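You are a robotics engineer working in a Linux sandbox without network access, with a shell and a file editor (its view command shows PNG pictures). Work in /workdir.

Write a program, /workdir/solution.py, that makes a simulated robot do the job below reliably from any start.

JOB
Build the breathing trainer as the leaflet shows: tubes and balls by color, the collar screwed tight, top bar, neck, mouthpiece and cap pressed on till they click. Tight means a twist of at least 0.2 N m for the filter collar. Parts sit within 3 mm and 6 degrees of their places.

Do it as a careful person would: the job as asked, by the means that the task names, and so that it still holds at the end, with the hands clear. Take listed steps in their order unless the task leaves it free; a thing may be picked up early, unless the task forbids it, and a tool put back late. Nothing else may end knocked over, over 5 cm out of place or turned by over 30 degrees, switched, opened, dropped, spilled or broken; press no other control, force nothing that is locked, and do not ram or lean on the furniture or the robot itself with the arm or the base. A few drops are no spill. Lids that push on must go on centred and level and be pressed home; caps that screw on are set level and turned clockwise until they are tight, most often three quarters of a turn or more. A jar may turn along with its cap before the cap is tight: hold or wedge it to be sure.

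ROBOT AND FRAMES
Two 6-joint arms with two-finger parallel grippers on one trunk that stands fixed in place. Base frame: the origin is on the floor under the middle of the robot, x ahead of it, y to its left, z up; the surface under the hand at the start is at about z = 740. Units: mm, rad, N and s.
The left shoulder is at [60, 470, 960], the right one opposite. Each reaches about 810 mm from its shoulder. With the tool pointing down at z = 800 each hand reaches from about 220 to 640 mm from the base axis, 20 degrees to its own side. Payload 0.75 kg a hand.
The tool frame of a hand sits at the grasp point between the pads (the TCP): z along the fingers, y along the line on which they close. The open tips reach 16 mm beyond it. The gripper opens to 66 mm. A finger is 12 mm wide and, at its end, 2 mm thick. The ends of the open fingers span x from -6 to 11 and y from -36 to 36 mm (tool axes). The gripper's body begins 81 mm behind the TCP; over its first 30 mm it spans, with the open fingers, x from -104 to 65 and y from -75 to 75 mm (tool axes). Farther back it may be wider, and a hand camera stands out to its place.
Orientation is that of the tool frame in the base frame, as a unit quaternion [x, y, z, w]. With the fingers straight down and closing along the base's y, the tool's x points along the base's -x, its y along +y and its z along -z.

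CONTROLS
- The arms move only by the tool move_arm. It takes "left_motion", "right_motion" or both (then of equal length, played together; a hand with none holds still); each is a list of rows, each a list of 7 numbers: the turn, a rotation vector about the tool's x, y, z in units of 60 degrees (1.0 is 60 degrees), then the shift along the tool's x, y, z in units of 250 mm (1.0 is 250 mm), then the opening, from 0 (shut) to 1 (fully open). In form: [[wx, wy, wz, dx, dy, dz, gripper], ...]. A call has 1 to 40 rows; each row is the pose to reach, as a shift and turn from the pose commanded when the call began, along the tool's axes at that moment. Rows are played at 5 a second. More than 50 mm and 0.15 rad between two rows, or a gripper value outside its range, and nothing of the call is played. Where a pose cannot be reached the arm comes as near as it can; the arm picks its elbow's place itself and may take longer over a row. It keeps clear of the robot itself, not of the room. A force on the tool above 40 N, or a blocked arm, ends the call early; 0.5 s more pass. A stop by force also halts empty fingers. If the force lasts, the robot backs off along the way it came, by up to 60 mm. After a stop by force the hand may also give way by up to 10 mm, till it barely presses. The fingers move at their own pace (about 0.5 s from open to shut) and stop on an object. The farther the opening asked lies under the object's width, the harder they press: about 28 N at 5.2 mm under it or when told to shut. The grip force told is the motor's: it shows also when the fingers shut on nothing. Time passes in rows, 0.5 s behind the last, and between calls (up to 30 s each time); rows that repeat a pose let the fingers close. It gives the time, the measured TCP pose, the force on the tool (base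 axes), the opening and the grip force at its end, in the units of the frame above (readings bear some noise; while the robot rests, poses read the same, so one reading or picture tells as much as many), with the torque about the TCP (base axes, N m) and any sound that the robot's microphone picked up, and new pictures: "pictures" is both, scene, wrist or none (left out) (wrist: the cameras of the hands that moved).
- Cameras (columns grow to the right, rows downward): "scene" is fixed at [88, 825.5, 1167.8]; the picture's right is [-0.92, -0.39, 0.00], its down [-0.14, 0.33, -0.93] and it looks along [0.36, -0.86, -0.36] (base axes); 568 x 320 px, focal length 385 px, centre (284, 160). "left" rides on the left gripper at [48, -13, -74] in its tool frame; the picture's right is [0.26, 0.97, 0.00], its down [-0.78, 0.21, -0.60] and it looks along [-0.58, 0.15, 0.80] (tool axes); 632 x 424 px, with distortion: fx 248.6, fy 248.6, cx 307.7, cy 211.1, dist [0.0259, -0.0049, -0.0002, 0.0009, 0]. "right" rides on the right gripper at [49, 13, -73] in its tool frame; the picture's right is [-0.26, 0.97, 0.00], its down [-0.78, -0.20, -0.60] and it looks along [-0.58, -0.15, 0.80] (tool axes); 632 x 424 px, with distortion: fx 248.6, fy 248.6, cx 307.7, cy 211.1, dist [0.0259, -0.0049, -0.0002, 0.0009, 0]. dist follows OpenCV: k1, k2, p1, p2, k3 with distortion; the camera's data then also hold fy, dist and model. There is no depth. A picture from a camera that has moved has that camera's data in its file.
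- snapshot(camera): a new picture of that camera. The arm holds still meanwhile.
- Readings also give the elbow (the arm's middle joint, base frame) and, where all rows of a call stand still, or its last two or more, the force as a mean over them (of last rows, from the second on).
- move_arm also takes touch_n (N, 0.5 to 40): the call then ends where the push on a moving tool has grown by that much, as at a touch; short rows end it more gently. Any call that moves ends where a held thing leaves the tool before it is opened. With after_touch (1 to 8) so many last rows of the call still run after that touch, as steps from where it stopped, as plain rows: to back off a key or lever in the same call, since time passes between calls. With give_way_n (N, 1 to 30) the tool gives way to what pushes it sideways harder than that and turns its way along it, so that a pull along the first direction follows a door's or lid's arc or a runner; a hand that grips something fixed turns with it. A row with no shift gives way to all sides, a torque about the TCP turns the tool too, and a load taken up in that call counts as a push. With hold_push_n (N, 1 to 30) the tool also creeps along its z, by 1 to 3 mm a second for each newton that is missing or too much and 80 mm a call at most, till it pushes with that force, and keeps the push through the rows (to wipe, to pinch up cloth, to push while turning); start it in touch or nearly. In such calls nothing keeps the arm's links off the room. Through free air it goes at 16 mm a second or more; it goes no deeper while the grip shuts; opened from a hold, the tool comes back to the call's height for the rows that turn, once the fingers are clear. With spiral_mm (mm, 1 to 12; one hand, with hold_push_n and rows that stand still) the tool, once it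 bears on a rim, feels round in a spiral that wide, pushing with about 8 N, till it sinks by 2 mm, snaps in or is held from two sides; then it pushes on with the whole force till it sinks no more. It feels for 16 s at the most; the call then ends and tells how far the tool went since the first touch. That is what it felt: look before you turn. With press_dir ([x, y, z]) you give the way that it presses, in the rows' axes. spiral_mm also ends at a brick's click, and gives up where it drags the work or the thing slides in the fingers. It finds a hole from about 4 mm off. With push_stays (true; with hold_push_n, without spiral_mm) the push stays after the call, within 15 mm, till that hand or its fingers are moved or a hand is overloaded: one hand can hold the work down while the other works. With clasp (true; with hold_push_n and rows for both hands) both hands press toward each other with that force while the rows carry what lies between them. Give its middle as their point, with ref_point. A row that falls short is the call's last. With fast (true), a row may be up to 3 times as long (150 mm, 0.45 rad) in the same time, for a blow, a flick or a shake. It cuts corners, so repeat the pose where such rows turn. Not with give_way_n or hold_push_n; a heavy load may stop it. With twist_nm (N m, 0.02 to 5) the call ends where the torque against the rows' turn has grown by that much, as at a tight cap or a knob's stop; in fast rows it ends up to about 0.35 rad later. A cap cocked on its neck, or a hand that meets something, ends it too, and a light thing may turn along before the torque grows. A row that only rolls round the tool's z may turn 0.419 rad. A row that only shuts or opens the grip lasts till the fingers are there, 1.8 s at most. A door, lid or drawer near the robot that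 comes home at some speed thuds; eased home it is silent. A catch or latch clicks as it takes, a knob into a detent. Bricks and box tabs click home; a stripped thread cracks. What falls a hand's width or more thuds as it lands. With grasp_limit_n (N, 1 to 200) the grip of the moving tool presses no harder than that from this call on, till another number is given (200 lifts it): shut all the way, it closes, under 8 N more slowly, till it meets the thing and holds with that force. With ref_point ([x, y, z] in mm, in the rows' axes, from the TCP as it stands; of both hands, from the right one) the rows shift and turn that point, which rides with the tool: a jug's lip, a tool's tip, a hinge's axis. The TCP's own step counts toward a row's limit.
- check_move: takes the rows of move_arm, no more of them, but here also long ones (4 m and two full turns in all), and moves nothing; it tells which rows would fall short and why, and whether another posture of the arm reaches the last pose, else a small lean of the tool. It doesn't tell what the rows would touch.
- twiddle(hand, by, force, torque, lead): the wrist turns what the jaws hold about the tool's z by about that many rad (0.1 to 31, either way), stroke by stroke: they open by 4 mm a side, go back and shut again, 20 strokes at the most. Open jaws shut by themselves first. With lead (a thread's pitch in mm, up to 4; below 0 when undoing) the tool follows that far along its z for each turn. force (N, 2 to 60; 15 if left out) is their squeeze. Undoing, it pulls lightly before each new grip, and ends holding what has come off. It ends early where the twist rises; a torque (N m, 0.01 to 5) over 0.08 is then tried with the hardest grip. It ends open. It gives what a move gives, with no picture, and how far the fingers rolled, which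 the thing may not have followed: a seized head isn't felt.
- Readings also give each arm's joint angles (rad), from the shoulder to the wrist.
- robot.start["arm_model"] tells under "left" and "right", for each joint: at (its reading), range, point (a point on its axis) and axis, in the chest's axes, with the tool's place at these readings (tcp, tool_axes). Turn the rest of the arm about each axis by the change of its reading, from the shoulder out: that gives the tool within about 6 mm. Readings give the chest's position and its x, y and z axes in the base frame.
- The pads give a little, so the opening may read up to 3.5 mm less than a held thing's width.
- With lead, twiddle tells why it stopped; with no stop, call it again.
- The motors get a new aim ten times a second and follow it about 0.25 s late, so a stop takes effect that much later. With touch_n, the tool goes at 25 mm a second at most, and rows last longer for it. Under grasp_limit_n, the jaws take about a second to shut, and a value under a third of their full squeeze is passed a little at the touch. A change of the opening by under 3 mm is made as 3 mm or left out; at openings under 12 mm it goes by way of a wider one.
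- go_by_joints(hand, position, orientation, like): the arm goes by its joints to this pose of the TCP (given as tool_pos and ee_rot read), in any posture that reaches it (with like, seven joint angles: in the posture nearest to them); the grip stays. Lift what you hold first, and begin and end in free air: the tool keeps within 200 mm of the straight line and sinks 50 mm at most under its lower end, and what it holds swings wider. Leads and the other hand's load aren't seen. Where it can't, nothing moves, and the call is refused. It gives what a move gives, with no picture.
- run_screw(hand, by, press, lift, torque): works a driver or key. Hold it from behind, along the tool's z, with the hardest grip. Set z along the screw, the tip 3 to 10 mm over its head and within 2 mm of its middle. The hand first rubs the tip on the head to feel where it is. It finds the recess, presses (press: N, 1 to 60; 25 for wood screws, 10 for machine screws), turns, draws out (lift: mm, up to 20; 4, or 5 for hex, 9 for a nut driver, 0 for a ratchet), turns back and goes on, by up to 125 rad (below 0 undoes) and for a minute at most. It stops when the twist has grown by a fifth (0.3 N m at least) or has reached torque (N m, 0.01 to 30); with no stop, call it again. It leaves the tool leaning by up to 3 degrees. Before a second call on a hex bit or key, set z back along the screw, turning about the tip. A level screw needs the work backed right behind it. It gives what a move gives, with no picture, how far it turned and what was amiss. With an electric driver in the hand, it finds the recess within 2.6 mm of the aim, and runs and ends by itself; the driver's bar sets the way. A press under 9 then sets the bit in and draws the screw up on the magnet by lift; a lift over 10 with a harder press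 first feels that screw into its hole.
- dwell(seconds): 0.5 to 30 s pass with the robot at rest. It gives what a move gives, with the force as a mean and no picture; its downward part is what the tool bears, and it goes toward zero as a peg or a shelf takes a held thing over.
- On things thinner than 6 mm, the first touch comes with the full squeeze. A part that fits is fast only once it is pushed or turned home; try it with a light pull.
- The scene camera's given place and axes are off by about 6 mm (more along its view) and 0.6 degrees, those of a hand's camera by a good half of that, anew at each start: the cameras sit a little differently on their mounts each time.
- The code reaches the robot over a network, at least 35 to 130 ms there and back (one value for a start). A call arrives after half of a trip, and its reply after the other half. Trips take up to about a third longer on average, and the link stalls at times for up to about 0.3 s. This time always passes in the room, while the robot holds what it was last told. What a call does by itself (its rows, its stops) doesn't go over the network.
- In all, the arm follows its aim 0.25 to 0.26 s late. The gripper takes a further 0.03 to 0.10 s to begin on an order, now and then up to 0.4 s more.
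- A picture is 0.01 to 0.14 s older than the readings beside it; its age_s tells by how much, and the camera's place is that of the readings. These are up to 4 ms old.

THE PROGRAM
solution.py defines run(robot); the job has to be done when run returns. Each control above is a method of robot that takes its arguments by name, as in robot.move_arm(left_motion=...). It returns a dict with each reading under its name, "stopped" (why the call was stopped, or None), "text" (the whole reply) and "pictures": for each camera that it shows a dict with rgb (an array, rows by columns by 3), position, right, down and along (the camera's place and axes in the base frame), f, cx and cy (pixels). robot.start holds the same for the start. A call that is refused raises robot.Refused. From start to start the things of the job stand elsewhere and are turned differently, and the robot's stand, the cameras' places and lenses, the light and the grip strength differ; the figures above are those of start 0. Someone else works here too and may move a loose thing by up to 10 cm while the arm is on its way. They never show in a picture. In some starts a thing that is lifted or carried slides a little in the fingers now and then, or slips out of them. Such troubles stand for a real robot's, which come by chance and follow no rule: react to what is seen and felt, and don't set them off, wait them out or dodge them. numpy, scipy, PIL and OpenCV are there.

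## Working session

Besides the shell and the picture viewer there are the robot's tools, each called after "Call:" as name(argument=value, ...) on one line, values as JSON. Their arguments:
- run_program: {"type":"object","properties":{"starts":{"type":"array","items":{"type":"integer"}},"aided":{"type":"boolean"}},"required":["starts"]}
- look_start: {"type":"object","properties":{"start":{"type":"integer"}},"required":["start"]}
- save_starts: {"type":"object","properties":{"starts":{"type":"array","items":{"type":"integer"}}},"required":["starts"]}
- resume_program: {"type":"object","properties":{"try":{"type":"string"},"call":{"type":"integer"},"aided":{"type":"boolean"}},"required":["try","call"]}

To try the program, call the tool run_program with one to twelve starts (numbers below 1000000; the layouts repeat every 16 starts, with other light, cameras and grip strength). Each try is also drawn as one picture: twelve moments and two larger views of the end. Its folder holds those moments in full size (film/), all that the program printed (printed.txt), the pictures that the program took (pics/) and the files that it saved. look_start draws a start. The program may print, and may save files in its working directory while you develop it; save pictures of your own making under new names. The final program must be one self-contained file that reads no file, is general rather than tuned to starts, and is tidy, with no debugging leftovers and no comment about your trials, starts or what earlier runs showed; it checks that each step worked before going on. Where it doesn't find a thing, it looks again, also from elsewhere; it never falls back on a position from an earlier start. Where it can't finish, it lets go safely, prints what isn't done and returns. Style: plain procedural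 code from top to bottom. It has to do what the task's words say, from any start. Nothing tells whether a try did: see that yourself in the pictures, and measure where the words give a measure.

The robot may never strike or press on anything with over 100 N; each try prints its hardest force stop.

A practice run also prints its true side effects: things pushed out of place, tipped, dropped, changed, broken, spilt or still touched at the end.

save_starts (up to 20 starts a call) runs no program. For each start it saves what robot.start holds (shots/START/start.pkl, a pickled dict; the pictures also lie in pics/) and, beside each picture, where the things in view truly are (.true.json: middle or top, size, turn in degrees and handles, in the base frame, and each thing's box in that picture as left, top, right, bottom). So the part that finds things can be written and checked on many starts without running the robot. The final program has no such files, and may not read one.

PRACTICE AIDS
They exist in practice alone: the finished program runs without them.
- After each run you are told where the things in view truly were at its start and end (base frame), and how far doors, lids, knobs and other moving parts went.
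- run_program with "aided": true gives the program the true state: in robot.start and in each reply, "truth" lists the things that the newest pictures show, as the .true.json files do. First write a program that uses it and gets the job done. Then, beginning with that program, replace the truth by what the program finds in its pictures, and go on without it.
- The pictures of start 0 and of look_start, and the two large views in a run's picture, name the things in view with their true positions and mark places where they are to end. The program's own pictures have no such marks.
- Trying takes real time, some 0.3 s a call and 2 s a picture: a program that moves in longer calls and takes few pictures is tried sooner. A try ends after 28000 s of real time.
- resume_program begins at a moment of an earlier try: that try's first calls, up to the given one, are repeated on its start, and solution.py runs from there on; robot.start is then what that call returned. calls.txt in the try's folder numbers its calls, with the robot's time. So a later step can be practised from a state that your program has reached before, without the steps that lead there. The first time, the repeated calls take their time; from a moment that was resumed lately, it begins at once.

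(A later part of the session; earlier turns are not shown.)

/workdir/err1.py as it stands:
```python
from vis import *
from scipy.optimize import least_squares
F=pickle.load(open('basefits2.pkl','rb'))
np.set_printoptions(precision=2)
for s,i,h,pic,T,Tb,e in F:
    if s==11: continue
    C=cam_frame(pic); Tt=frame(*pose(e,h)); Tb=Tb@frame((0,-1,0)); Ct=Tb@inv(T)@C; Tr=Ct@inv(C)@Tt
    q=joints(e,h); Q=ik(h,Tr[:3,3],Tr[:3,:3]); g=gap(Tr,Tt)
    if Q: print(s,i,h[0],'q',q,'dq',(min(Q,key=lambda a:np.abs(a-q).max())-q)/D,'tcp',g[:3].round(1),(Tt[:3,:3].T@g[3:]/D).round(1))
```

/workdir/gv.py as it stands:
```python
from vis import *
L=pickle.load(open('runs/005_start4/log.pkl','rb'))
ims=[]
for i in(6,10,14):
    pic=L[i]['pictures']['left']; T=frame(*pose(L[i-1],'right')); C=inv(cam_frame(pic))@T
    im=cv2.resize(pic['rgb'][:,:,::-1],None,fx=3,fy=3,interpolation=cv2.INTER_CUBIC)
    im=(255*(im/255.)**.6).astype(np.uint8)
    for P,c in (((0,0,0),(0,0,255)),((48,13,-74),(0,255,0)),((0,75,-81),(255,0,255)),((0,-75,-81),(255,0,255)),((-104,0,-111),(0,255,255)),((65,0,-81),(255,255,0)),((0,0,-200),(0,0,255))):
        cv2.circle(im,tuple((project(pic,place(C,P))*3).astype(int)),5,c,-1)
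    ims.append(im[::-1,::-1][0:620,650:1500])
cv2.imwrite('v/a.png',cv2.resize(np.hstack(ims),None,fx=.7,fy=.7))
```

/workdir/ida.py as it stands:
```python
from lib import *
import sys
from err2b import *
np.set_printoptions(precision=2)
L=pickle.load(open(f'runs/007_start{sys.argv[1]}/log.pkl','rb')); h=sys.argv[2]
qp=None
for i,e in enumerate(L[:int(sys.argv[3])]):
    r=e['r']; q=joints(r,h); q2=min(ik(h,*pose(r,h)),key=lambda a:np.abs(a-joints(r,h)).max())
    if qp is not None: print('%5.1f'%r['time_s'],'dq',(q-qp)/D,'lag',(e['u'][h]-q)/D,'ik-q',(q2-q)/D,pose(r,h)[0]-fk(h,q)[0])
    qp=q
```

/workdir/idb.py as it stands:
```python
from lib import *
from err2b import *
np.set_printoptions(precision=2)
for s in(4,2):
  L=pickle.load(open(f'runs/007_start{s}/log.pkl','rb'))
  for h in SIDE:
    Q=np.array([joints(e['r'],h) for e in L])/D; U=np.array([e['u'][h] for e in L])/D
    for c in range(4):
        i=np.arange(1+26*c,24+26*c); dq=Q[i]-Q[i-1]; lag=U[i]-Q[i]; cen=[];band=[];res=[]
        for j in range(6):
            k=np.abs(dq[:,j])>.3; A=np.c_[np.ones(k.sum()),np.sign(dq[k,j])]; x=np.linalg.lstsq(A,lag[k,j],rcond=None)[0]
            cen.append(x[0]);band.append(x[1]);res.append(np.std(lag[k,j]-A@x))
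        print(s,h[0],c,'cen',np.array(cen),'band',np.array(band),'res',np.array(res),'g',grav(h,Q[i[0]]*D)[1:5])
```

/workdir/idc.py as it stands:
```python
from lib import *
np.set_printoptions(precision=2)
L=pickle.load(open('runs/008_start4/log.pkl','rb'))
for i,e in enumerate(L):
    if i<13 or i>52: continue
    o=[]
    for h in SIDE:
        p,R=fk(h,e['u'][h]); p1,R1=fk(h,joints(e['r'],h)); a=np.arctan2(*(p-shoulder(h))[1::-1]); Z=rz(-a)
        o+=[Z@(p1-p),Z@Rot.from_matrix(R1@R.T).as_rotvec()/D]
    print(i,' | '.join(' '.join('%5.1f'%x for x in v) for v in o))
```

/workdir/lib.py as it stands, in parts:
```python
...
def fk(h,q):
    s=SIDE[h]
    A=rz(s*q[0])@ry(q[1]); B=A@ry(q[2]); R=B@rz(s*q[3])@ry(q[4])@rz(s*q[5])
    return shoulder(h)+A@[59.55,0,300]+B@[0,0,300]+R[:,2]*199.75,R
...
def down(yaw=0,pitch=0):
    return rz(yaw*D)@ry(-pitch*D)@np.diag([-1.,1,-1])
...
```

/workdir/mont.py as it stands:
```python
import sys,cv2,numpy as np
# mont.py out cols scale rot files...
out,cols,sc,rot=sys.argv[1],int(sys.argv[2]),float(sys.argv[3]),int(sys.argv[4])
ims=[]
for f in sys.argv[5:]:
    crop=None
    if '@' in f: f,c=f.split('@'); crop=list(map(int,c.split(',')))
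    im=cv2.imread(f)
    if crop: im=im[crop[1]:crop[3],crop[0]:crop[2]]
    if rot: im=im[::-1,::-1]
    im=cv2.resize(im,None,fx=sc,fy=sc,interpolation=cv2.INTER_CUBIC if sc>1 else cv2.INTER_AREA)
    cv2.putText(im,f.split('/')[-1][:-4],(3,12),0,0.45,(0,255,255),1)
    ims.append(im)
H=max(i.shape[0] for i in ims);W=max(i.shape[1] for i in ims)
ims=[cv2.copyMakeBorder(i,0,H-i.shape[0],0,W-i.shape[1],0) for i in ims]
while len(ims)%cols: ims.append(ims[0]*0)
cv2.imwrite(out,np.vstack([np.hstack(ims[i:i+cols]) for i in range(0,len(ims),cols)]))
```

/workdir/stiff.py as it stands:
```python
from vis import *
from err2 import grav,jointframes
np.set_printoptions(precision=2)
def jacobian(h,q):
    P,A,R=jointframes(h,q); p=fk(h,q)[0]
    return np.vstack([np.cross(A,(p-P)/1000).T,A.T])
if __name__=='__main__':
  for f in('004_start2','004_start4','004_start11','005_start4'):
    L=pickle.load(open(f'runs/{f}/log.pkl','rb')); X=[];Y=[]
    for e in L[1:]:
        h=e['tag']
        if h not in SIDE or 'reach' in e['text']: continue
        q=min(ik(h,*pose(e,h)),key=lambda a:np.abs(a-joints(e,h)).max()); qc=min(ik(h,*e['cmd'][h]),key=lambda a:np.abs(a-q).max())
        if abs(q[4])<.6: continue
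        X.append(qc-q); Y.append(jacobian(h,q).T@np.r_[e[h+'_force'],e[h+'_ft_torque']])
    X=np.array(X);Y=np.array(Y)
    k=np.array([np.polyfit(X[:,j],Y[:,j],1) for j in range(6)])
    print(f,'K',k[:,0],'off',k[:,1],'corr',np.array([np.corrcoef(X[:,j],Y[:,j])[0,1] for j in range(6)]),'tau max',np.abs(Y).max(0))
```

View /workdir/v/a.png

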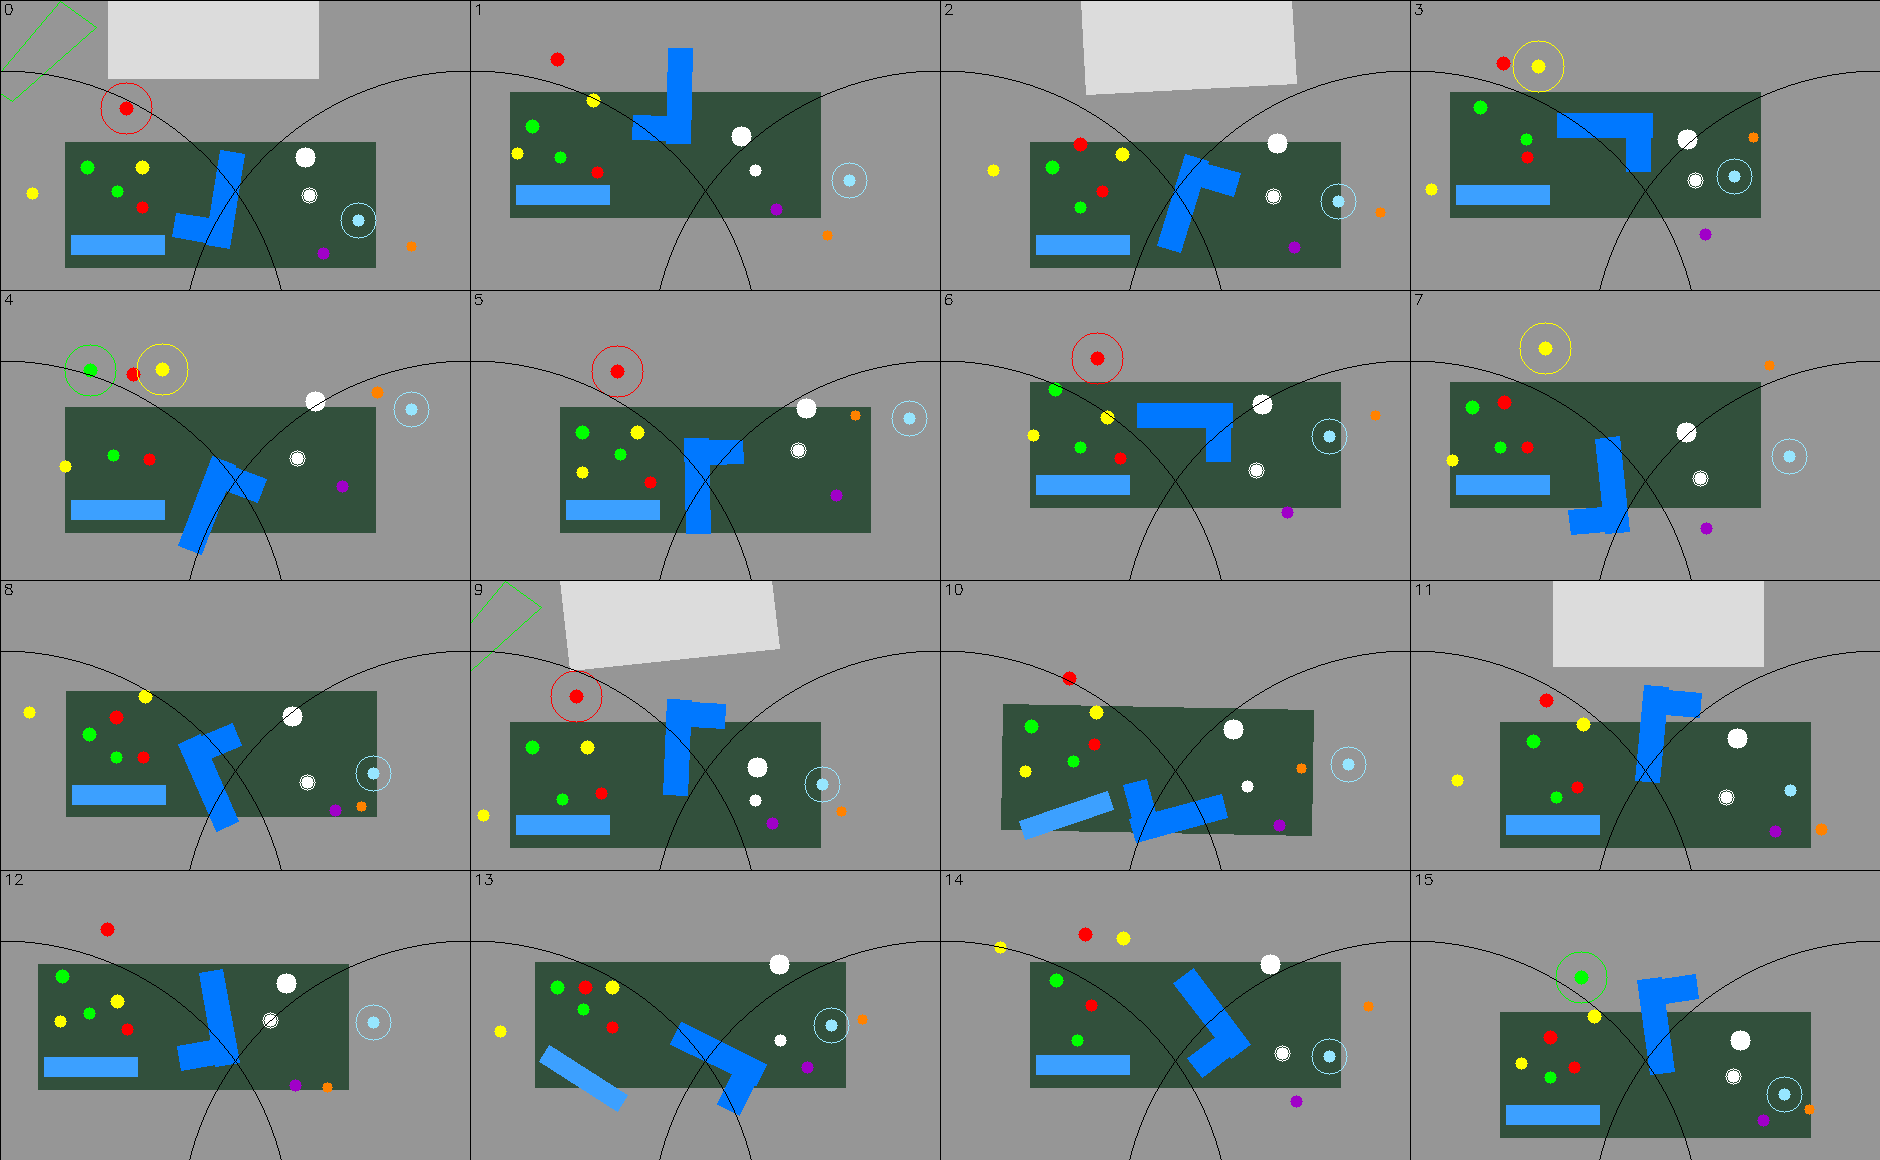

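```bash
mkdir -p /workdir/src /workdir/old && cd /workdir && mv ba0.py err1.py kin.py lib0.py vis0.py stiff.py ida.py idb.py idc.py gv.py old/ && rm basefits.pkl && cat > src/a_geom.py <<'EOF'
"""Builds the breathing trainer.

The hand cameras find the parts by fitting models of them to the pictures, and views of the base
calibrate the arms. The base is set where both hands reach it; then each part is picked up, turned
upright by way of the mat where it has to be, put in its place and checked there.
Lengths are in mm, angles in rad, poses are 4 x 4 matrices in the robot's base frame.
"""
import cv2
import numpy as np
from scipy.spatial.transform import Rotation

DEG = np.pi / 180
UP = np.array([0., 0., 1.])
TABLE_Z, MAT_Z = 740., 746.

link = {}       # the robot and its last reply
arms = {}       # for each hand: readings, command, calibration and what it holds
poses = {}      # where each thing that is not held was last seen
seated = []     # the parts that are in their places on the base
sightings = []  # views of the base, for the calibration


class Trouble(Exception):
    """A step did not work."""


# ---------------------------------------------------------------- geometry

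def unit(v):
    return v / np.maximum(np.linalg.norm(v, axis=-1, keepdims=True), 1e-9)


def turn(vector):
    return Rotation.from_rotvec(vector).as_matrix()


def about(axis, angle):
    """Rotations by one or many angles about the x, y or z axis (0, 1, 2)."""
    angle = np.asarray(angle, float)
    i, j = (axis + 1) % 3, (axis + 2) % 3
    R = np.zeros(angle.shape + (3, 3))
    R[..., axis, axis] = 1
    R[..., i, i] = R[..., j, j] = np.cos(angle)
    R[..., j, i] = np.sin(angle)
    R[..., i, j] = -np.sin(angle)
    return R


def frame(point=(0, 0, 0), R=np.eye(3)):
    point = np.asarray(point, float)
    T = np.zeros(np.broadcast_shapes(point.shape[:-1], R.shape[:-2]) + (4, 4))
    T[..., :3, :3], T[..., :3, 3], T[..., 3, 3] = R, point, 1
    return T


def inv(T):
    return np.linalg.inv(T)


def place(T, points):
    return np.asarray(points, float) @ T[:3, :3].T + T[:3, 3]


def shifted(T, shift):
    return frame(T[..., :3, 3] + shift, T[..., :3, :3])


def nudged(T, step):
    """The pose after a shift (first three numbers) and a turn about its own origin (last three)."""
    return frame(T[:3, 3] + step[:3], turn(step[3:]) @ T[:3, :3])


def gap(A, B):
    """The step that takes pose B to pose A."""
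    return np.r_[A[:3, 3] - B[:3, 3], Rotation.from_matrix(A[:3, :3] @ B[:3, :3].T).as_rotvec()]


def angle_between(a, b):
    return np.arccos(np.clip(unit(a) @ unit(b), -1, 1))


def swing(a, b):
    """The least rotation that takes direction a to direction b."""
    return turn(unit(np.cross(a, b)) * angle_between(a, b))


def downward(yaw, pitch=0):
    """Tool axes with the fingers down, headed by yaw and tipped forward by pitch (degrees)."""
    return about(2, np.multiply(yaw, DEG)) @ about(1, np.pi - np.multiply(pitch, DEG))


def ramp(x, low, high):
    return np.clip((x - low) / (high - low), 0, 1)


EOF
cat > src/b_arm.py <<'EOF'
# ---------------------------------------------------------------- the arms

SIDE = {'left': 1, 'right': -1}
UPPER_ARM, FOREARM, TOOL_LENGTH, FULL_OPENING = np.array([59.55, 0, 300]), 300., 199.75, 66.
JOINT_LOW = np.array([-2.9, -1.6, 0.6, -2.6, 0.3, -2.85])
JOINT_HIGH = np.array([2.9, 1.1, 2.9, 2.6, 2.05, 2.85])
STIFFNESS = np.array([43, 265, 227, 10.4, 37, 10.4])         # N m for each rad of lag
FRICTION = np.array([.15, .15, .37, .15, .2, .15]) * DEG     # lag that a joint needs to move ...
LOAD_FRICTION = np.array([0, .08, 0, 0, 0, 0]) * DEG         # ... and more for each N m that it bears
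SAG = np.array([0, -.15, 0, 0, 0, 0]) * DEG                  # lag at rest for each N m
FLEX = np.array([0, 0, -.17, 0, .32, 0]) * DEG               # bending behind the motor for each N m


def shoulder(hand):
    return np.array([60., 470. * SIDE[hand], 960.])


def chain(hand, q):
    """Tool pose, and a point and the axis of each joint, for one or many sets of joint angles."""
    s = -SIDE[hand]
    upper = about(2, s * q[..., 0]) @ about(1, q[..., 1])
    fore = upper @ about(1, q[..., 2])
    rolled = fore @ about(2, s * q[..., 3])
    R = rolled @ about(1, q[..., 4]) @ about(2, s * q[..., 5])
    elbow = shoulder(hand) + upper @ UPPER_ARM
    wrist = elbow + FOREARM * fore[..., 2]
    root = shoulder(hand) + 0 * elbow
    points = np.stack([root, root, elbow, wrist, wrist, wrist], -2)
    axes = np.stack([s * UP + 0 * elbow, upper[..., 1], fore[..., 1], s * fore[..., 2], rolled[..., 1],
                     s * R[..., 2]], -2)
    return frame(wrist + TOOL_LENGTH * R[..., 2], R), points, axes


def forward(hand, q):
    return chain(hand, np.asarray(q))[0]


def inverse(hand, T):
    """Joint angles for one or many tool poses, and how far they keep from their limits."""
    s = -SIDE[hand]
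    wrist = T[..., :3, 3] - TOOL_LENGTH * T[..., :3, 2] - shoulder(hand)
    length, bend = np.linalg.norm(UPPER_ARM), np.arctan2(UPPER_ARM[0], UPPER_ARM[2])
    cos = np.clip(((wrist ** 2).sum(-1) - length ** 2 - FOREARM ** 2) / (2 * length * FOREARM), -1, 1)
    fold = np.arccos(cos)
    heading = np.arctan2(wrist[..., 1], wrist[..., 0])
    lean = np.arctan2(np.hypot(wrist[..., 0], wrist[..., 1]), wrist[..., 2])
    lean -= np.arctan2(FOREARM * np.sin(fold), length + FOREARM * cos)
    M = about(1, -lean - fold) @ about(2, -heading) @ T[..., :3, :3]
    q = np.stack([s * heading, lean - bend, fold + bend, s * np.arctan2(M[..., 1, 2], M[..., 0, 2]),
                  np.arccos(np.clip(M[..., 2, 2], -1, 1)), s * np.arctan2(M[..., 2, 1], -M[..., 2, 0])], -1)
    return q, np.minimum(q - JOINT_LOW, JOINT_HIGH - q).min(-1)


def jacobian(hand, q, point):
    _, points, axes = chain(hand, q)
    return np.vstack([np.cross(axes, point - points).T, axes.T])


def weight_torque(hand, q):
    T, points, axes = chain(hand, q)
    torque = np.zeros(6)
    for joint, mass, centre in ((1, .8, .3 * points[1] + .7 * points[2]), (2, .75, .4 * points[2] + .6 * points[3]),
                                (5, .9, points[3] + 90 * T[:3, 2])):
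        moments = np.cross(centre - points, -9.81e-3 * mass * UP)
        torque[:joint + 1] += (moments * axes).sum(1)[:joint + 1]
    return torque


def true_joints(hand, reading=None):
    reading = arms[hand]['reading'] if reading is None else reading
    return reading + arms[hand]['offsets'] + FLEX * weight_torque(hand, reading)


def tool(hand, reading=None):
    return forward(hand, true_joints(hand, reading))


def take_readings(reply):
    link['reply'] = reply
    for hand, arm in arms.items():
        arm['reading'] = np.delete(np.array(reply[hand + '_joint angles'], float), 2)
        arm['opening'] = reply[hand + '_opening']


def start_arms(robot):
    link['robot'] = robot
    arms.update({hand: dict(offsets=np.zeros(6), mount_error=np.zeros(6), held=None, grip=FULL_OPENING)
                 for hand in SIDE})
    take_readings(robot.start)
    for hand, arm in arms.items():
        picture = robot.start['pictures'][hand]
        axes = np.array([picture['right'], picture['down'], picture['along']]).T
        camera = frame(picture['position'], Rotation.from_matrix(axes).as_matrix())
        arm['mount'] = inv(forward(hand, arm['reading'])) @ camera
        arm['command'] = arm['reading'].copy()
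        arm['trim'] = -SAG * weight_torque(hand, arm['reading'])


def command_for(hand, q, motion=0, load=None):
    """What the motors must be told so that the joints come to q, given the way they move and a load to exert."""
    arm, weight = arms[hand], weight_torque(hand, q)
    command = q - arm['offsets'] + (SAG - FLEX) * weight + arm['trim']
    command += (FRICTION + LOAD_FRICTION * np.abs(weight)) * np.clip(motion / (.06 * DEG), -1, 1)
    if load is not None:
        point, force = load
        command += jacobian(hand, q, point)[:3].T @ force / 1000 / STIFFNESS
    return command


def play(hand, commands, picture=False):
    """Plays joint commands as rows, with more rows between them where they lie far apart."""
    arm, steps = arms[hand], []
    for a, b in zip([arm['command']] + commands, commands):
        step = gap(forward(hand, b), forward(hand, a))
        count = 1 + int(max(np.linalg.norm(step[:3]) / 42, np.linalg.norm(step[3:]) / .13))
        steps += [a + (b - a) * (i + 1) / count for i in range(count)]
    while steps:
        batch, steps = steps[:38], steps[38:]
        moves = inv(forward(hand, arm['command'])) @ forward(hand, batch)
        rows = np.c_[Rotation.from_matrix(moves[:, :3, :3]).as_rotvec() / (60 * DEG), moves[:, :3, 3] / 250,
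                     np.full(len(batch), arm['grip'] / FULL_OPENING)]
        reply = link['robot'].move_arm(**{hand + '_motion': rows.tolist()},
                                       pictures='wrist' if picture and not steps else 'none')
        take_readings(reply)
        arm['command'] = batch[-1]
        if reply['stopped']:
            arm['command'] = command_for(hand, true_joints(hand))
            if 'force' in reply['stopped'] or 'block' in reply['stopped']:
                raise Trouble('the %s arm was stopped: %s' % (hand, reply['stopped']))
            return


def follow(hand, path, picture=False):
    """Moves through a list of joint angles, leading each joint by the lag that its friction causes."""
    before = [true_joints(hand)] + path[:-1]
    commands = [command_for(hand, q, q - last) for q, last in zip(path, before)]
    play(hand, commands + [commands[-1], command_for(hand, path[-1])], picture)
    arms[hand]['trim'] += .4 * np.clip(path[-1] - true_joints(hand), -1.5 * DEG, 1.5 * DEG)


def joint_path(hand, stations, pace=30):
    """Joint angles along straight lines between stations, at most pace mm apart, easing in at the end."""
    fine = np.vstack([np.linspace(a, b, 40) for a, b in zip(stations, stations[1:])])
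    T = forward(hand, fine)
    turns = Rotation.from_matrix(T[1:, :3, :3] @ T[:-1, :3, :3].transpose(0, 2, 1)).magnitude()
    steps = np.maximum(np.linalg.norm(np.diff(T[:, :3, 3], axis=0), axis=1), 280 * turns)
    run = np.r_[0, np.cumsum(np.maximum(steps, 150 * np.abs(np.diff(fine, axis=0)).max(1)))]
    marks = np.linspace(0, run[-1], 2 + int(run[-1] / pace))[1:]
    marks = np.r_[marks[0] / 3, marks[:-1], run[-1] - marks[0] / 3, run[-1]]
    return list(np.stack([np.interp(marks, run, joint) for joint in fine.T], 1))


def joints_for(hand, T):
    q, margin = inverse(hand, T)
    if margin < -.17:
        raise Trouble('the %s arm does not reach' % hand)
    return q


def settle(hand, goal, within=1., point=(0, 0, 0)):
    """Corrects the joints until the given point of the tool lies where the goal has it."""
    q = joints_for(hand, goal)
    for _ in range(7):
        error = place(goal, point) - place(tool(hand), point)
        if np.linalg.norm(error * [1, 1, .7]) < within and np.linalg.norm(gap(goal, tool(hand))[3:]) < .012 * within:
            break
        follow(hand, [q])


def slide(hand, goal, pace=12, picture=False):
    """Moves the tool along a straight line."""
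    start = tool(hand)
    step = gap(goal, start)
    count = 1 + int(max(np.linalg.norm(step[:3]), 200 * np.linalg.norm(step[3:])) / pace)
    follow(hand, [joints_for(hand, nudged(start, step * (i + 1) / count)) for i in range(count)], picture)


def set_grip(hand, opening):
    arms[hand]['grip'] = min(opening, FULL_OPENING)
    play(hand, [arms[hand]['command']] * 3)


EOF
cat > src/dev.py <<'EOF'
import pickle, time, copy, os
np.set_printoptions(precision=1, suppress=True, linewidth=170)
DEV = dict(calls=[], truth={}, t0=time.time())
class Tap:
    def __init__(s, robot):
        s.r = robot; s.start = robot.start; s.Refused = robot.Refused; s.keep('start', {}, robot.start)
    def keep(s, name, a, r):
        for o in r.get('truth') or []: DEV['truth'][o['name']] = o
        e = {k: v for k, v in r.items() if k != 'pictures'}
        e['pictures'] = {c: {k: v for k, v in p.items() if k != 'rgb'} for c, p in (r.get('pictures') or {}).items()}
        DEV['calls'].append(e)
    def __getattr__(s, name):
        def f(**a):
            r = getattr(s.r, name)(**a); s.keep(name, a, r)
            t = r.get('text', '')
            if r.get('stopped') or 'reach' in t or 'sound' in t or 'heard' in t:
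                print('   !call', len(DEV['calls']) - 1, r.get('stopped'), [l for l in t.split('\n') if 'reach' in l or 'sound' in l or 'heard' in l])
            return r
        return f
def dev_save():
    pickle.dump(DEV, open('dev.pkl', 'wb'))
EOF
cat > body.py <<'EOF'
def run(robot):
    start_arms(Tap(robot))
    for hand in SIDE:
        s=SIDE[hand]
        for x,y,z,yaw,pitch in ((330,130,1020,-35,5),(400,260,980,-80,20),(430,290,1000,-10,10),(280,330,1000,0,0),(270,200,960,-20,22)):
            q=joints_for(hand,frame((x,y*s,z),downward(yaw*s,pitch)))
            follow(hand,joint_path(hand,[true_joints(hand),q]),True)
            print(hand,link['reply']['time_s'],gap(tool(hand),forward(hand,q))[:3],(true_joints(hand)-q)/DEG)
        follow(hand,joint_path(hand,[true_joints(hand),joints_for(hand,frame((280,400*s,1000),downward(0,0)))]))
    dev_save()
EOF
cat src/a_geom.py src/b_arm.py src/dev.py body.py > solution.py && python -c "
exec(open('solution.py').read())
import lib
q=np.array([.5,.2,1.4,.3,1.2,.4])
for h in SIDE:
    print(forward(h,q)[:3,3],lib.fk(h,q)[0],inverse(h,forward(h,q)))
print(downward(30,20)-lib.down(30,20))
for x,y,z,yaw,pitch in ((330,130,1020,-35,5),(400,260,980,-80,20),(430,290,1000,-10,10),(280,330,1000,0,0),(270,200,960,-20,22)): print(inverse('left',frame((x,y,z),downward(yaw,pitch))))
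"
```

```text
[ 459.2  189.2 1053.5] [ 459.2  189.2 1053.5] (array([0.5, 0.2, 1.4, 0.3, 1.2, 0.4]), np.float64(0.7999999999999997))
[ 459.2 -189.2 1053.5] [ 459.2 -189.2 1053.5] (array([0.5, 0.2, 1.4, 0.3, 1.2, 0.4]), np.float64(0.7999999999999997))
[[ 0.  0.  0.]
 [ 0.  0.  0.]
 [-0.  0.  0.]]
(array([ 0.9,  0.2,  1.4, -0. ,  1.4,  0.3]), np.float64(0.639329552025693))
(array([ 0.4,  0. ,  1.8,  0.3,  1.1, -1.1]), np.float64(0.7916401037330116))
(array([ 0.5,  0.1,  1.7, -0.1,  1.2,  0.3]), np.float64(0.8380632217861057))
(array([ 0.6, -0.3,  2.1, -0. ,  1.4,  0.6]), np.float64(0.6955523848631779))
(array([ 1.1, -0.2,  2.2, -0.3,  0.9,  0.9]), np.float64(0.5835083290272773))
```

```bash
cd /workdir && sed -i "s/^            print(hand,link.*$/            pass/" body.py && cat src/a_geom.py src/b_arm.py src/dev.py body.py > solution.py
```

```text
(no output)
```

Call:
run_program(starts=[17,36,55,73,90,107,125,143], aided=true)

```text
start 17: the program ran to its end; ended at 35 s after 12 calls; force stops 0; side effects: none; picture: runs/009_start17/film.png
truly, at the start (base frame, mm): trainer base middle [589.0, 85.0, 806.0], turned 179.0 degrees; red banded tube middle [662.0, 296.0, 792.0], turned 118.0 degrees; red float ball middle [436.0, 215.0, 758.0], turned 13.0 degrees; yellow banded tube middle [579.0, 223.0, 798.0], turned 21.0 degrees; yellow float ball middle [473.0, 375.0, 758.0], turned 51.0 degrees; green banded tube middle [527.0, 345.0, 798.0], turned 1.0 degrees; green float ball middle [465.0, 290.0, 760.0], turned -90.0 degrees; pleated filter middle [309.0, -245.0, 753.0], turned 175.0 degrees; top bar middle [390.0, 285.0, 757.0], turned -90.0 degrees; filter collar middle [507.0, -72.0, 765.0], turned -59.0 degrees; ribbed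 neck middle [419.0, -288.0, 752.0], turned -96.0 degrees; mouthpiece middle [440.0, -100.0, 763.0], turned -90.0 degrees; dust cap middle [362.0, -142.0, 755.0], turned 76.0 degrees; trainer board middle [470.0, 80.0, 745.0], turned -90.0 degrees
truly, at the end (base frame, mm): trainer base middle [589.0, 85.0, 806.0], turned 179.0 degrees; red banded tube middle [662.0, 296.0, 792.0], turned 118.0 degrees; red float ball middle [436.0, 215.0, 758.0], turned 13.0 degrees; yellow banded tube middle [579.0, 223.0, 798.0], turned 21.0 degrees; yellow float ball middle [473.0, 375.0, 758.0], turned 51.0 degrees; green banded tube middle [527.0, 345.0, 798.0], turned 1.0 degrees; green float ball middle [465.0, 290.0, 760.0], turned -90.0 degrees; pleated filter middle [309.0, -245.0, 753.0], turned 175.0 degrees; top bar middle [390.0, 285.0, 757.0], turned -90.0 degrees; filter collar middle [507.0, -72.0, 765.0], turned -59.0 degrees; ribbed neck middle [419.0, -288.0, 752.0], turned -96.0 degrees; mouthpiece middle [440.0, -100.0, 763.0], turned -90.0 degrees; dust cap middle [362.0, -142.0, 755.0], turned 76.0 degrees

start 36: the program ran to its end; ended at 35 s after 12 calls; force stops 0; side effects: none; picture: runs/009_start36/film.png
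truly, at the start (base frame, mm): trainer base middle [337.0, 24.0, 807.0], turned -21.0 degrees; red banded tube middle [612.0, 203.0, 792.0], turned 159.0 degrees; red float ball middle [441.0, 171.0, 758.0], turned -49.0 degrees; yellow banded tube middle [622.0, 146.0, 755.0], turned 86.0 degrees; yellow float ball middle [428.0, 339.0, 758.0], turned -134.0 degrees; green banded tube middle [619.0, 290.0, 755.0], turned -87.0 degrees; green float ball middle [450.0, 243.0, 758.0], turned 167.0 degrees; pleated filter middle [575.0, -284.0, 751.0], turned -100.0 degrees; top bar middle [340.0, 235.0, 757.0], turned -90.0 degrees; filter collar middle [557.0, -161.0, 763.0], turned -8.0 degrees; ribbed neck middle [541.0, -352.0, 752.0], turned 142.0 degrees; mouthpiece middle [444.0, -124.0, 758.0], turned -62.0 degrees; dust cap middle [387.0, -214.0, 755.0], turned -43.0 degrees; trainer board middle [420.0, 30.0, 745.0], turned -90.0 degrees
truly, at the end (base frame, mm): trainer base middle [337.0, 24.0, 807.0], turned -21.0 degrees; red banded tube middle [612.0, 203.0, 792.0], turned 159.0 degrees; red float ball middle [441.0, 171.0, 758.0], turned -49.0 degrees; yellow banded tube middle [622.0, 146.0, 755.0], turned 86.0 degrees; yellow float ball middle [428.0, 339.0, 758.0], turned -134.0 degrees; green banded tube middle [619.0, 290.0, 755.0], turned -87.0 degrees; green float ball middle [450.0, 243.0, 758.0], turned 167.0 degrees; pleated filter middle [575.0, -284.0, 751.0], turned -100.0 degrees; top bar middle [340.0, 235.0, 757.0], turned -90.0 degrees; filter collar middle [557.0, -161.0, 763.0], turned -8.0 degrees; ribbed neck middle [541.0, -352.0, 752.0], turned 142.0 degrees; mouthpiece middle [444.0, -124.0, 758.0], turned -62.0 degrees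; dust cap middle [387.0, -214.0, 755.0], turned -43.0 degrees

start 55: the program ran to its end; ended at 35 s after 12 calls; force stops 0; side effects: none; picture: runs/009_start55/film.png
truly, at the start (base frame, mm): trainer base middle [386.0, 99.0, 807.0], turned -174.0 degrees; red banded tube middle [556.0, 281.0, 798.0], turned -9.0 degrees; red float ball middle [465.0, 235.0, 760.0], turned -90.0 degrees; yellow banded tube middle [663.0, 199.0, 756.0], turned 87.0 degrees; yellow float ball middle [440.0, 385.0, 758.0], turned 3.0 degrees; green banded tube middle [545.0, 345.0, 798.0], turned -90.0 degrees; green float ball middle [465.0, 290.0, 760.0], turned -90.0 degrees; pleated filter middle [630.0, -248.0, 753.0], turned -114.0 degrees; top bar middle [390.0, 285.0, 757.0], turned -90.0 degrees; filter collar middle [495.0, -82.0, 765.0], turned -118.0 degrees; ribbed neck middle [448.0, -288.0, 752.0], turned -133.0 degrees; mouthpiece middle [403.0, -110.0, 758.0], turned -42.0 degrees; dust cap middle [303.0, -122.0, 749.0], turned 39.0 degrees; trainer board middle [470.0, 80.0, 745.0], turned -90.0 degrees; green school t-shirt middle [778.0, 444.0, 772.0], its own corners (two of the hem, then the upper outer ends) [[699.0, 440.0, 741.0], [771.0, 448.0, 741.0], [827.0, 346.0, 741.0], [723.0, 521.0, 741.0]], the middle of its top edge [862.0, 421.0, 745.0], 20% lying open
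truly, at the end (base frame, mm): trainer base middle [386.0, 99.0, 807.0], turned -174.0 degrees; red banded tube middle [556.0, 281.0, 798.0], turned -9.0 degrees; red float ball middle [465.0, 235.0, 760.0], turned -90.0 degrees; yellow banded tube middle [663.0, 199.0, 756.0], turned 87.0 degrees; yellow float ball middle [440.0, 385.0, 758.0], turned 3.0 degrees; green banded tube middle [545.0, 345.0, 798.0], turned -90.0 degrees; green float ball middle [465.0, 290.0, 760.0], turned -90.0 degrees; pleated filter middle [630.0, -248.0, 753.0], turned -114.0 degrees; top bar middle [390.0, 285.0, 757.0], turned -90.0 degrees; filter collar middle [495.0, -82.0, 765.0], turned -118.0 degrees; ribbed neck middle [448.0, -288.0, 752.0], turned -133.0 degrees; mouthpiece middle [403.0, -110.0, 758.0], turned -42.0 degrees; dust cap middle [303.0, -122.0, 749.0], turned 39.0 degrees

start 73: the program ran to its end; ended at 35 s after 12 calls; force stops 0; side effects: none; picture: runs/009_start73/film.png
truly, at the start (base frame, mm): trainer base middle [444.0, 21.0, 807.0], turned -2.0 degrees; red banded tube middle [547.0, 257.0, 759.0], turned -88.0 degrees; red float ball middle [354.0, 207.0, 758.0], turned -160.0 degrees; yellow banded tube middle [445.0, 235.0, 798.0], turned -90.0 degrees; yellow float ball middle [309.0, 443.0, 752.0], turned -144.0 degrees; green banded tube middle [445.0, 345.0, 798.0], turned -90.0 degrees; green float ball middle [342.0, 286.0, 758.0], turned 172.0 degrees; pleated filter middle [318.0, -272.0, 753.0], turned 31.0 degrees; top bar middle [290.0, 285.0, 757.0], turned -90.0 degrees; filter collar middle [405.0, -105.0, 765.0], turned -145.0 degrees; ribbed neck middle [371.0, -235.0, 757.0], turned 12.0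 degrees; mouthpiece middle [340.0, -100.0, 763.0], turned -90.0 degrees; dust cap middle [294.0, -135.0, 755.0], turned 46.0 degrees; trainer board middle [370.0, 80.0, 745.0], turned -90.0 degrees; trainer leaflet middle [717.0, 70.0, 873.0], turned -84.0 degrees
truly, at the end (base frame, mm): trainer base middle [444.0, 21.0, 807.0], turned -2.0 degrees; red banded tube middle [547.0, 257.0, 759.0], turned -88.0 degrees; red float ball middle [354.0, 207.0, 758.0], turned -160.0 degrees; yellow banded tube middle [445.0, 235.0, 798.0], turned -90.0 degrees; green banded tube middle [445.0, 345.0, 798.0], turned -90.0 degrees; green float ball middle [342.0, 286.0, 758.0], turned 172.0 degrees; pleated filter middle [318.0, -272.0, 753.0], turned 31.0 degrees; top bar middle [290.0, 285.0, 757.0], turned -90.0 degrees; filter collar middle [405.0, -105.0, 765.0], turned -145.0 degrees; ribbed neck middle [371.0, -235.0, 757.0], turned 12.0 degrees; mouthpiece middle [340.0, -100.0, 763.0], turned -90.0 degrees; dust cap middle [294.0, -135.0, 755.0], turned 46.0 degrees; trainer board middle [370.0, 80.0, 745.0], turned -90.0 degrees

start 90: the program ran to its end; ended at 35 s after 12 calls; force stops 0; side effects: none; picture: runs/009_start90/film.png
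truly, at the start (base frame, mm): trainer base middle [336.0, 1.0, 808.0], turned 104.0 degrees; red banded tube middle [583.0, 211.0, 792.0], turned -127.0 degrees; red float ball middle [451.0, 161.0, 758.0], turned -171.0 degrees; yellow banded tube middle [515.0, 158.0, 798.0], turned 62.0 degrees; yellow float ball middle [398.0, 300.0, 760.0], turned -91.0 degrees; green banded tube middle [489.0, 287.0, 798.0], turned 25.0 degrees; green float ball middle [418.0, 204.0, 758.0], turned -76.0 degrees; pleated filter middle [403.0, -252.0, 759.0], turned -53.0 degrees; top bar middle [309.0, 217.0, 757.0], turned 109.0 degrees; filter collar middle [482.0, -118.0, 765.0], turned 82.0 degrees; ribbed neck middle [411.0, -347.0, 752.0], turned -95.0 degrees; mouthpiece middle [368.0, -144.0, 763.0], turned -91.0 degrees; dust cap middle [290.0, -209.0, 755.0], turned 19.0 degrees; trainer board middle [400.0, 35.0, 745.0], turned -91.0 degrees
truly, at the end (base frame, mm): trainer base middle [336.0, 1.0, 808.0], turned 104.0 degrees; red banded tube middle [583.0, 211.0, 792.0], turned -127.0 degrees; red float ball middle [451.0, 161.0, 758.0], turned -171.0 degrees; yellow banded tube middle [515.0, 158.0, 798.0], turned 62.0 degrees; yellow float ball middle [398.0, 300.0, 760.0], turned -91.0 degrees; green banded tube middle [489.0, 287.0, 798.0], turned 25.0 degrees; green float ball middle [418.0, 204.0, 758.0], turned -76.0 degrees; pleated filter middle [403.0, -252.0, 759.0], turned -53.0 degrees; top bar middle [309.0, 217.0, 757.0], turned 109.0 degrees; filter collar middle [482.0, -118.0, 765.0], turned 82.0 degrees; ribbed neck middle [411.0, -347.0, 752.0], turned -95.0 degrees; mouthpiece middle [368.0, -144.0, 763.0], turned -91.0 degrees;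 dust cap middle [290.0, -209.0, 755.0], turned 19.0 degrees

start 107: the program ran to its end; ended at 35 s after 12 calls; force stops 0; side effects: none; picture: runs/009_start107/film.png
truly, at the start (base frame, mm): trainer base middle [469.0, -47.0, 806.0], turned -5.0 degrees; red banded tube middle [539.0, 198.0, 792.0], turned 152.0 degrees; red float ball middle [365.0, 135.0, 760.0], turned -90.0 degrees; yellow banded tube middle [491.0, 123.0, 798.0], turned -35.0 degrees; yellow float ball middle [379.0, 375.0, 752.0], turned 90.0 degrees; green banded tube middle [457.0, 223.0, 798.0], turned -64.0 degrees; green float ball middle [345.0, 178.0, 758.0], turned 126.0 degrees; pleated filter middle [282.0, -353.0, 751.0], turned 178.0 degrees; top bar middle [290.0, 185.0, 757.0], turned -90.0 degrees; filter collar middle [463.0, -185.0, 765.0], turned -116.0 degrees; ribbed neck middle [360.0, -290.0, 782.0], turned -90.0 degrees; mouthpiece middle [345.0, -163.0, 758.0], turned -74.0 degrees; dust cap middle [277.0, -260.0, 755.0], turned 158.0 degrees; trainer board middle [370.0, -20.0, 745.0], turned -90.0 degrees; trainer leaflet middle [704.0, -26.0, 873.0], turned -90.0 degrees
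truly, at the end (base frame, mm): trainer base middle [469.0, -47.0, 806.0], turned -5.0 degrees; red banded tube middle [539.0, 198.0, 792.0], turned 152.0 degrees; red float ball middle [365.0, 135.0, 760.0], turned -90.0 degrees; yellow banded tube middle [491.0, 123.0, 798.0], turned -35.0 degrees; yellow float ball middle [379.0, 375.0, 752.0], turned 90.0 degrees; green banded tube middle [457.0, 223.0, 798.0], turned -64.0 degrees; green float ball middle [345.0, 178.0, 758.0], turned 126.0 degrees; pleated filter middle [282.0, -353.0, 751.0], turned 178.0 degrees; top bar middle [290.0, 185.0, 757.0], turned -90.0 degrees; filter collar middle [463.0, -185.0, 765.0], turned -116.0 degrees; ribbed neck middle [360.0, -290.0, 782.0], turned -90.0 degrees; mouthpiece middle [345.0, -163.0, 758.0], turned -74.0 degrees; dust cap middle [277.0, -260.0, 755.0], turned 158.0 degrees

start 125: the program ran to its end; ended at 36 s after 12 calls; force stops 0; side effects: none; picture: runs/009_start125/film.png
truly, at the start (base frame, mm): trainer base middle [381.0, -13.0, 807.0], turned -116.0 degrees; red banded tube middle [545.0, 240.0, 798.0], turned -90.0 degrees; red float ball middle [465.0, 185.0, 760.0], turned -90.0 degrees; yellow banded tube middle [545.0, 185.0, 798.0], turned -90.0 degrees; yellow float ball middle [457.0, 411.0, 752.0], turned -142.0 degrees; green banded tube middle [545.0, 295.0, 798.0], turned -90.0 degrees; green float ball middle [501.0, 243.0, 758.0], turned -25.0 degrees; pleated filter middle [481.0, -314.0, 753.0], turned -25.0 degrees; top bar middle [363.0, 243.0, 757.0], turned -122.0 degrees; filter collar middle [592.0, -148.0, 765.0], turned -52.0 degrees; ribbed neck middle [470.0, -253.0, 758.0], turned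 -72.0 degrees; mouthpiece middle [440.0, -150.0, 763.0], turned -90.0 degrees; dust cap middle [385.0, -205.0, 755.0], turned -90.0 degrees; trainer board middle [470.0, 30.0, 745.0], turned -90.0 degrees
truly, at the end (base frame, mm): trainer base middle [381.0, -13.0, 807.0], turned -116.0 degrees; red banded tube middle [545.0, 240.0, 798.0], turned -90.0 degrees; red float ball middle [465.0, 185.0, 760.0], turned -90.0 degrees; yellow banded tube middle [545.0, 185.0, 798.0], turned -90.0 degrees; yellow float ball middle [457.0, 411.0, 752.0], turned -142.0 degrees; green banded tube middle [545.0, 295.0, 798.0], turned -90.0 degrees; green float ball middle [501.0, 243.0, 758.0], turned -25.0 degrees; pleated filter middle [481.0, -314.0, 753.0], turned -25.0 degrees; top bar middle [363.0, 243.0, 757.0], turned -122.0 degrees; filter collar middle [592.0, -148.0, 765.0], turned -52.0 degrees; ribbed neck middle [470.0, -253.0, 758.0], turned -72.0 degrees; mouthpiece middle [440.0, -150.0, 763.0], turned -90.0 degrees; dust cap middle [385.0, -205.0, 755.0], turned -90.0 degrees

start 143: the program ran to its end; ended at 35 s after 12 calls; force stops 0; side effects: none; picture: runs/009_start143/film.png
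truly, at the start (base frame, mm): trainer base middle [473.0, -56.0, 806.0], turned 8.0 degrees; red banded tube middle [445.0, 190.0, 798.0], turned -90.0 degrees; red float ball middle [386.0, 141.0, 758.0], turned 24.0 degrees; yellow banded tube middle [488.0, 102.0, 798.0], turned -7.0 degrees; yellow float ball middle [393.0, 247.0, 758.0], turned -3.0 degrees; green banded tube middle [565.0, 128.0, 756.0], turned -96.0 degrees; green float ball middle [365.0, 190.0, 760.0], turned -90.0 degrees; pleated filter middle [302.0, -329.0, 759.0], turned 171.0 degrees; top bar middle [290.0, 185.0, 757.0], turned -90.0 degrees; filter collar middle [440.0, -190.0, 765.0], turned -90.0 degrees; ribbed neck middle [332.0, -279.0, 758.0], turned 114.0 degrees; mouthpiece middle [367.0, -176.0, 758.0], turned 99.0 degrees; dust cap middle [280.0, -236.0, 755.0], turned 17.0 degrees; trainer board middle [370.0, -20.0, 745.0], turned -90.0 degrees
truly, at the end (base frame, mm): trainer base middle [473.0, -56.0, 806.0], turned 8.0 degrees; red banded tube middle [445.0, 190.0, 798.0], turned -90.0 degrees; red float ball middle [386.0, 141.0, 758.0], turned 24.0 degrees; yellow banded tube middle [488.0, 102.0, 798.0], turned -7.0 degrees; yellow float ball middle [393.0, 247.0, 758.0], turned -3.0 degrees; green banded tube middle [565.0, 128.0, 756.0], turned -96.0 degrees; green float ball middle [365.0, 190.0, 760.0], turned -90.0 degrees; pleated filter middle [302.0, -329.0, 759.0], turned 171.0 degrees; top bar middle [290.0, 185.0, 757.0], turned -90.0 degrees; filter collar middle [440.0, -190.0, 765.0], turned -90.0 degrees; ribbed neck middle [332.0, -279.0, 758.0], turned 114.0 degrees; mouthpiece middle [367.0, -176.0, 758.0], turned 99.0 degrees; dust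 cap middle [280.0, -236.0, 755.0], turned 17.0 degrees
```

```bash
cd /workdir; ls runs/009_start17 runs/009_start17/pics | tr '\n' ' '; python mont.py v/a.png 4 0.72 1 runs/009_start{17,36}/pics/00{1,2,3,4}_left.png runs/009_start{55,73}/pics/0{07,08,09,10}_right.png runs/009_start{90,107,125,143}/pics/003_left.png
```

```text
runs/009_start17: calls.txt dev.pkl film film.png pics printed.txt solution.py  runs/009_start17/pics: 000_left.json 000_left.png 000_right.json 000_right.png 000_scene.json 000_scene.png 001_left.json 001_left.png 002_left.json 002_left.png 004_left.json 004_left.png 005_left.json 005_left.png 007_left.json 007_left.png 010_right.json 010_right.png 011_right.json 011_right.png 013_right.json 013_right.png 014_right.json 014_right.png 016_right.json 016_right.png [ WARN:0@0.057] global loadsave.cpp:275 findDecoder imread_('runs/009_start17/pics/003_left.png'): can't open/read file: check file path/integrity
Traceback (most recent call last):
  File "/workdir/mont.py", line 10, in <module>
    if rot: im=im[::-1,::-1]
               ~~^^^^^^^^^^^
TypeError: 'NoneType' object is not subscriptable
```

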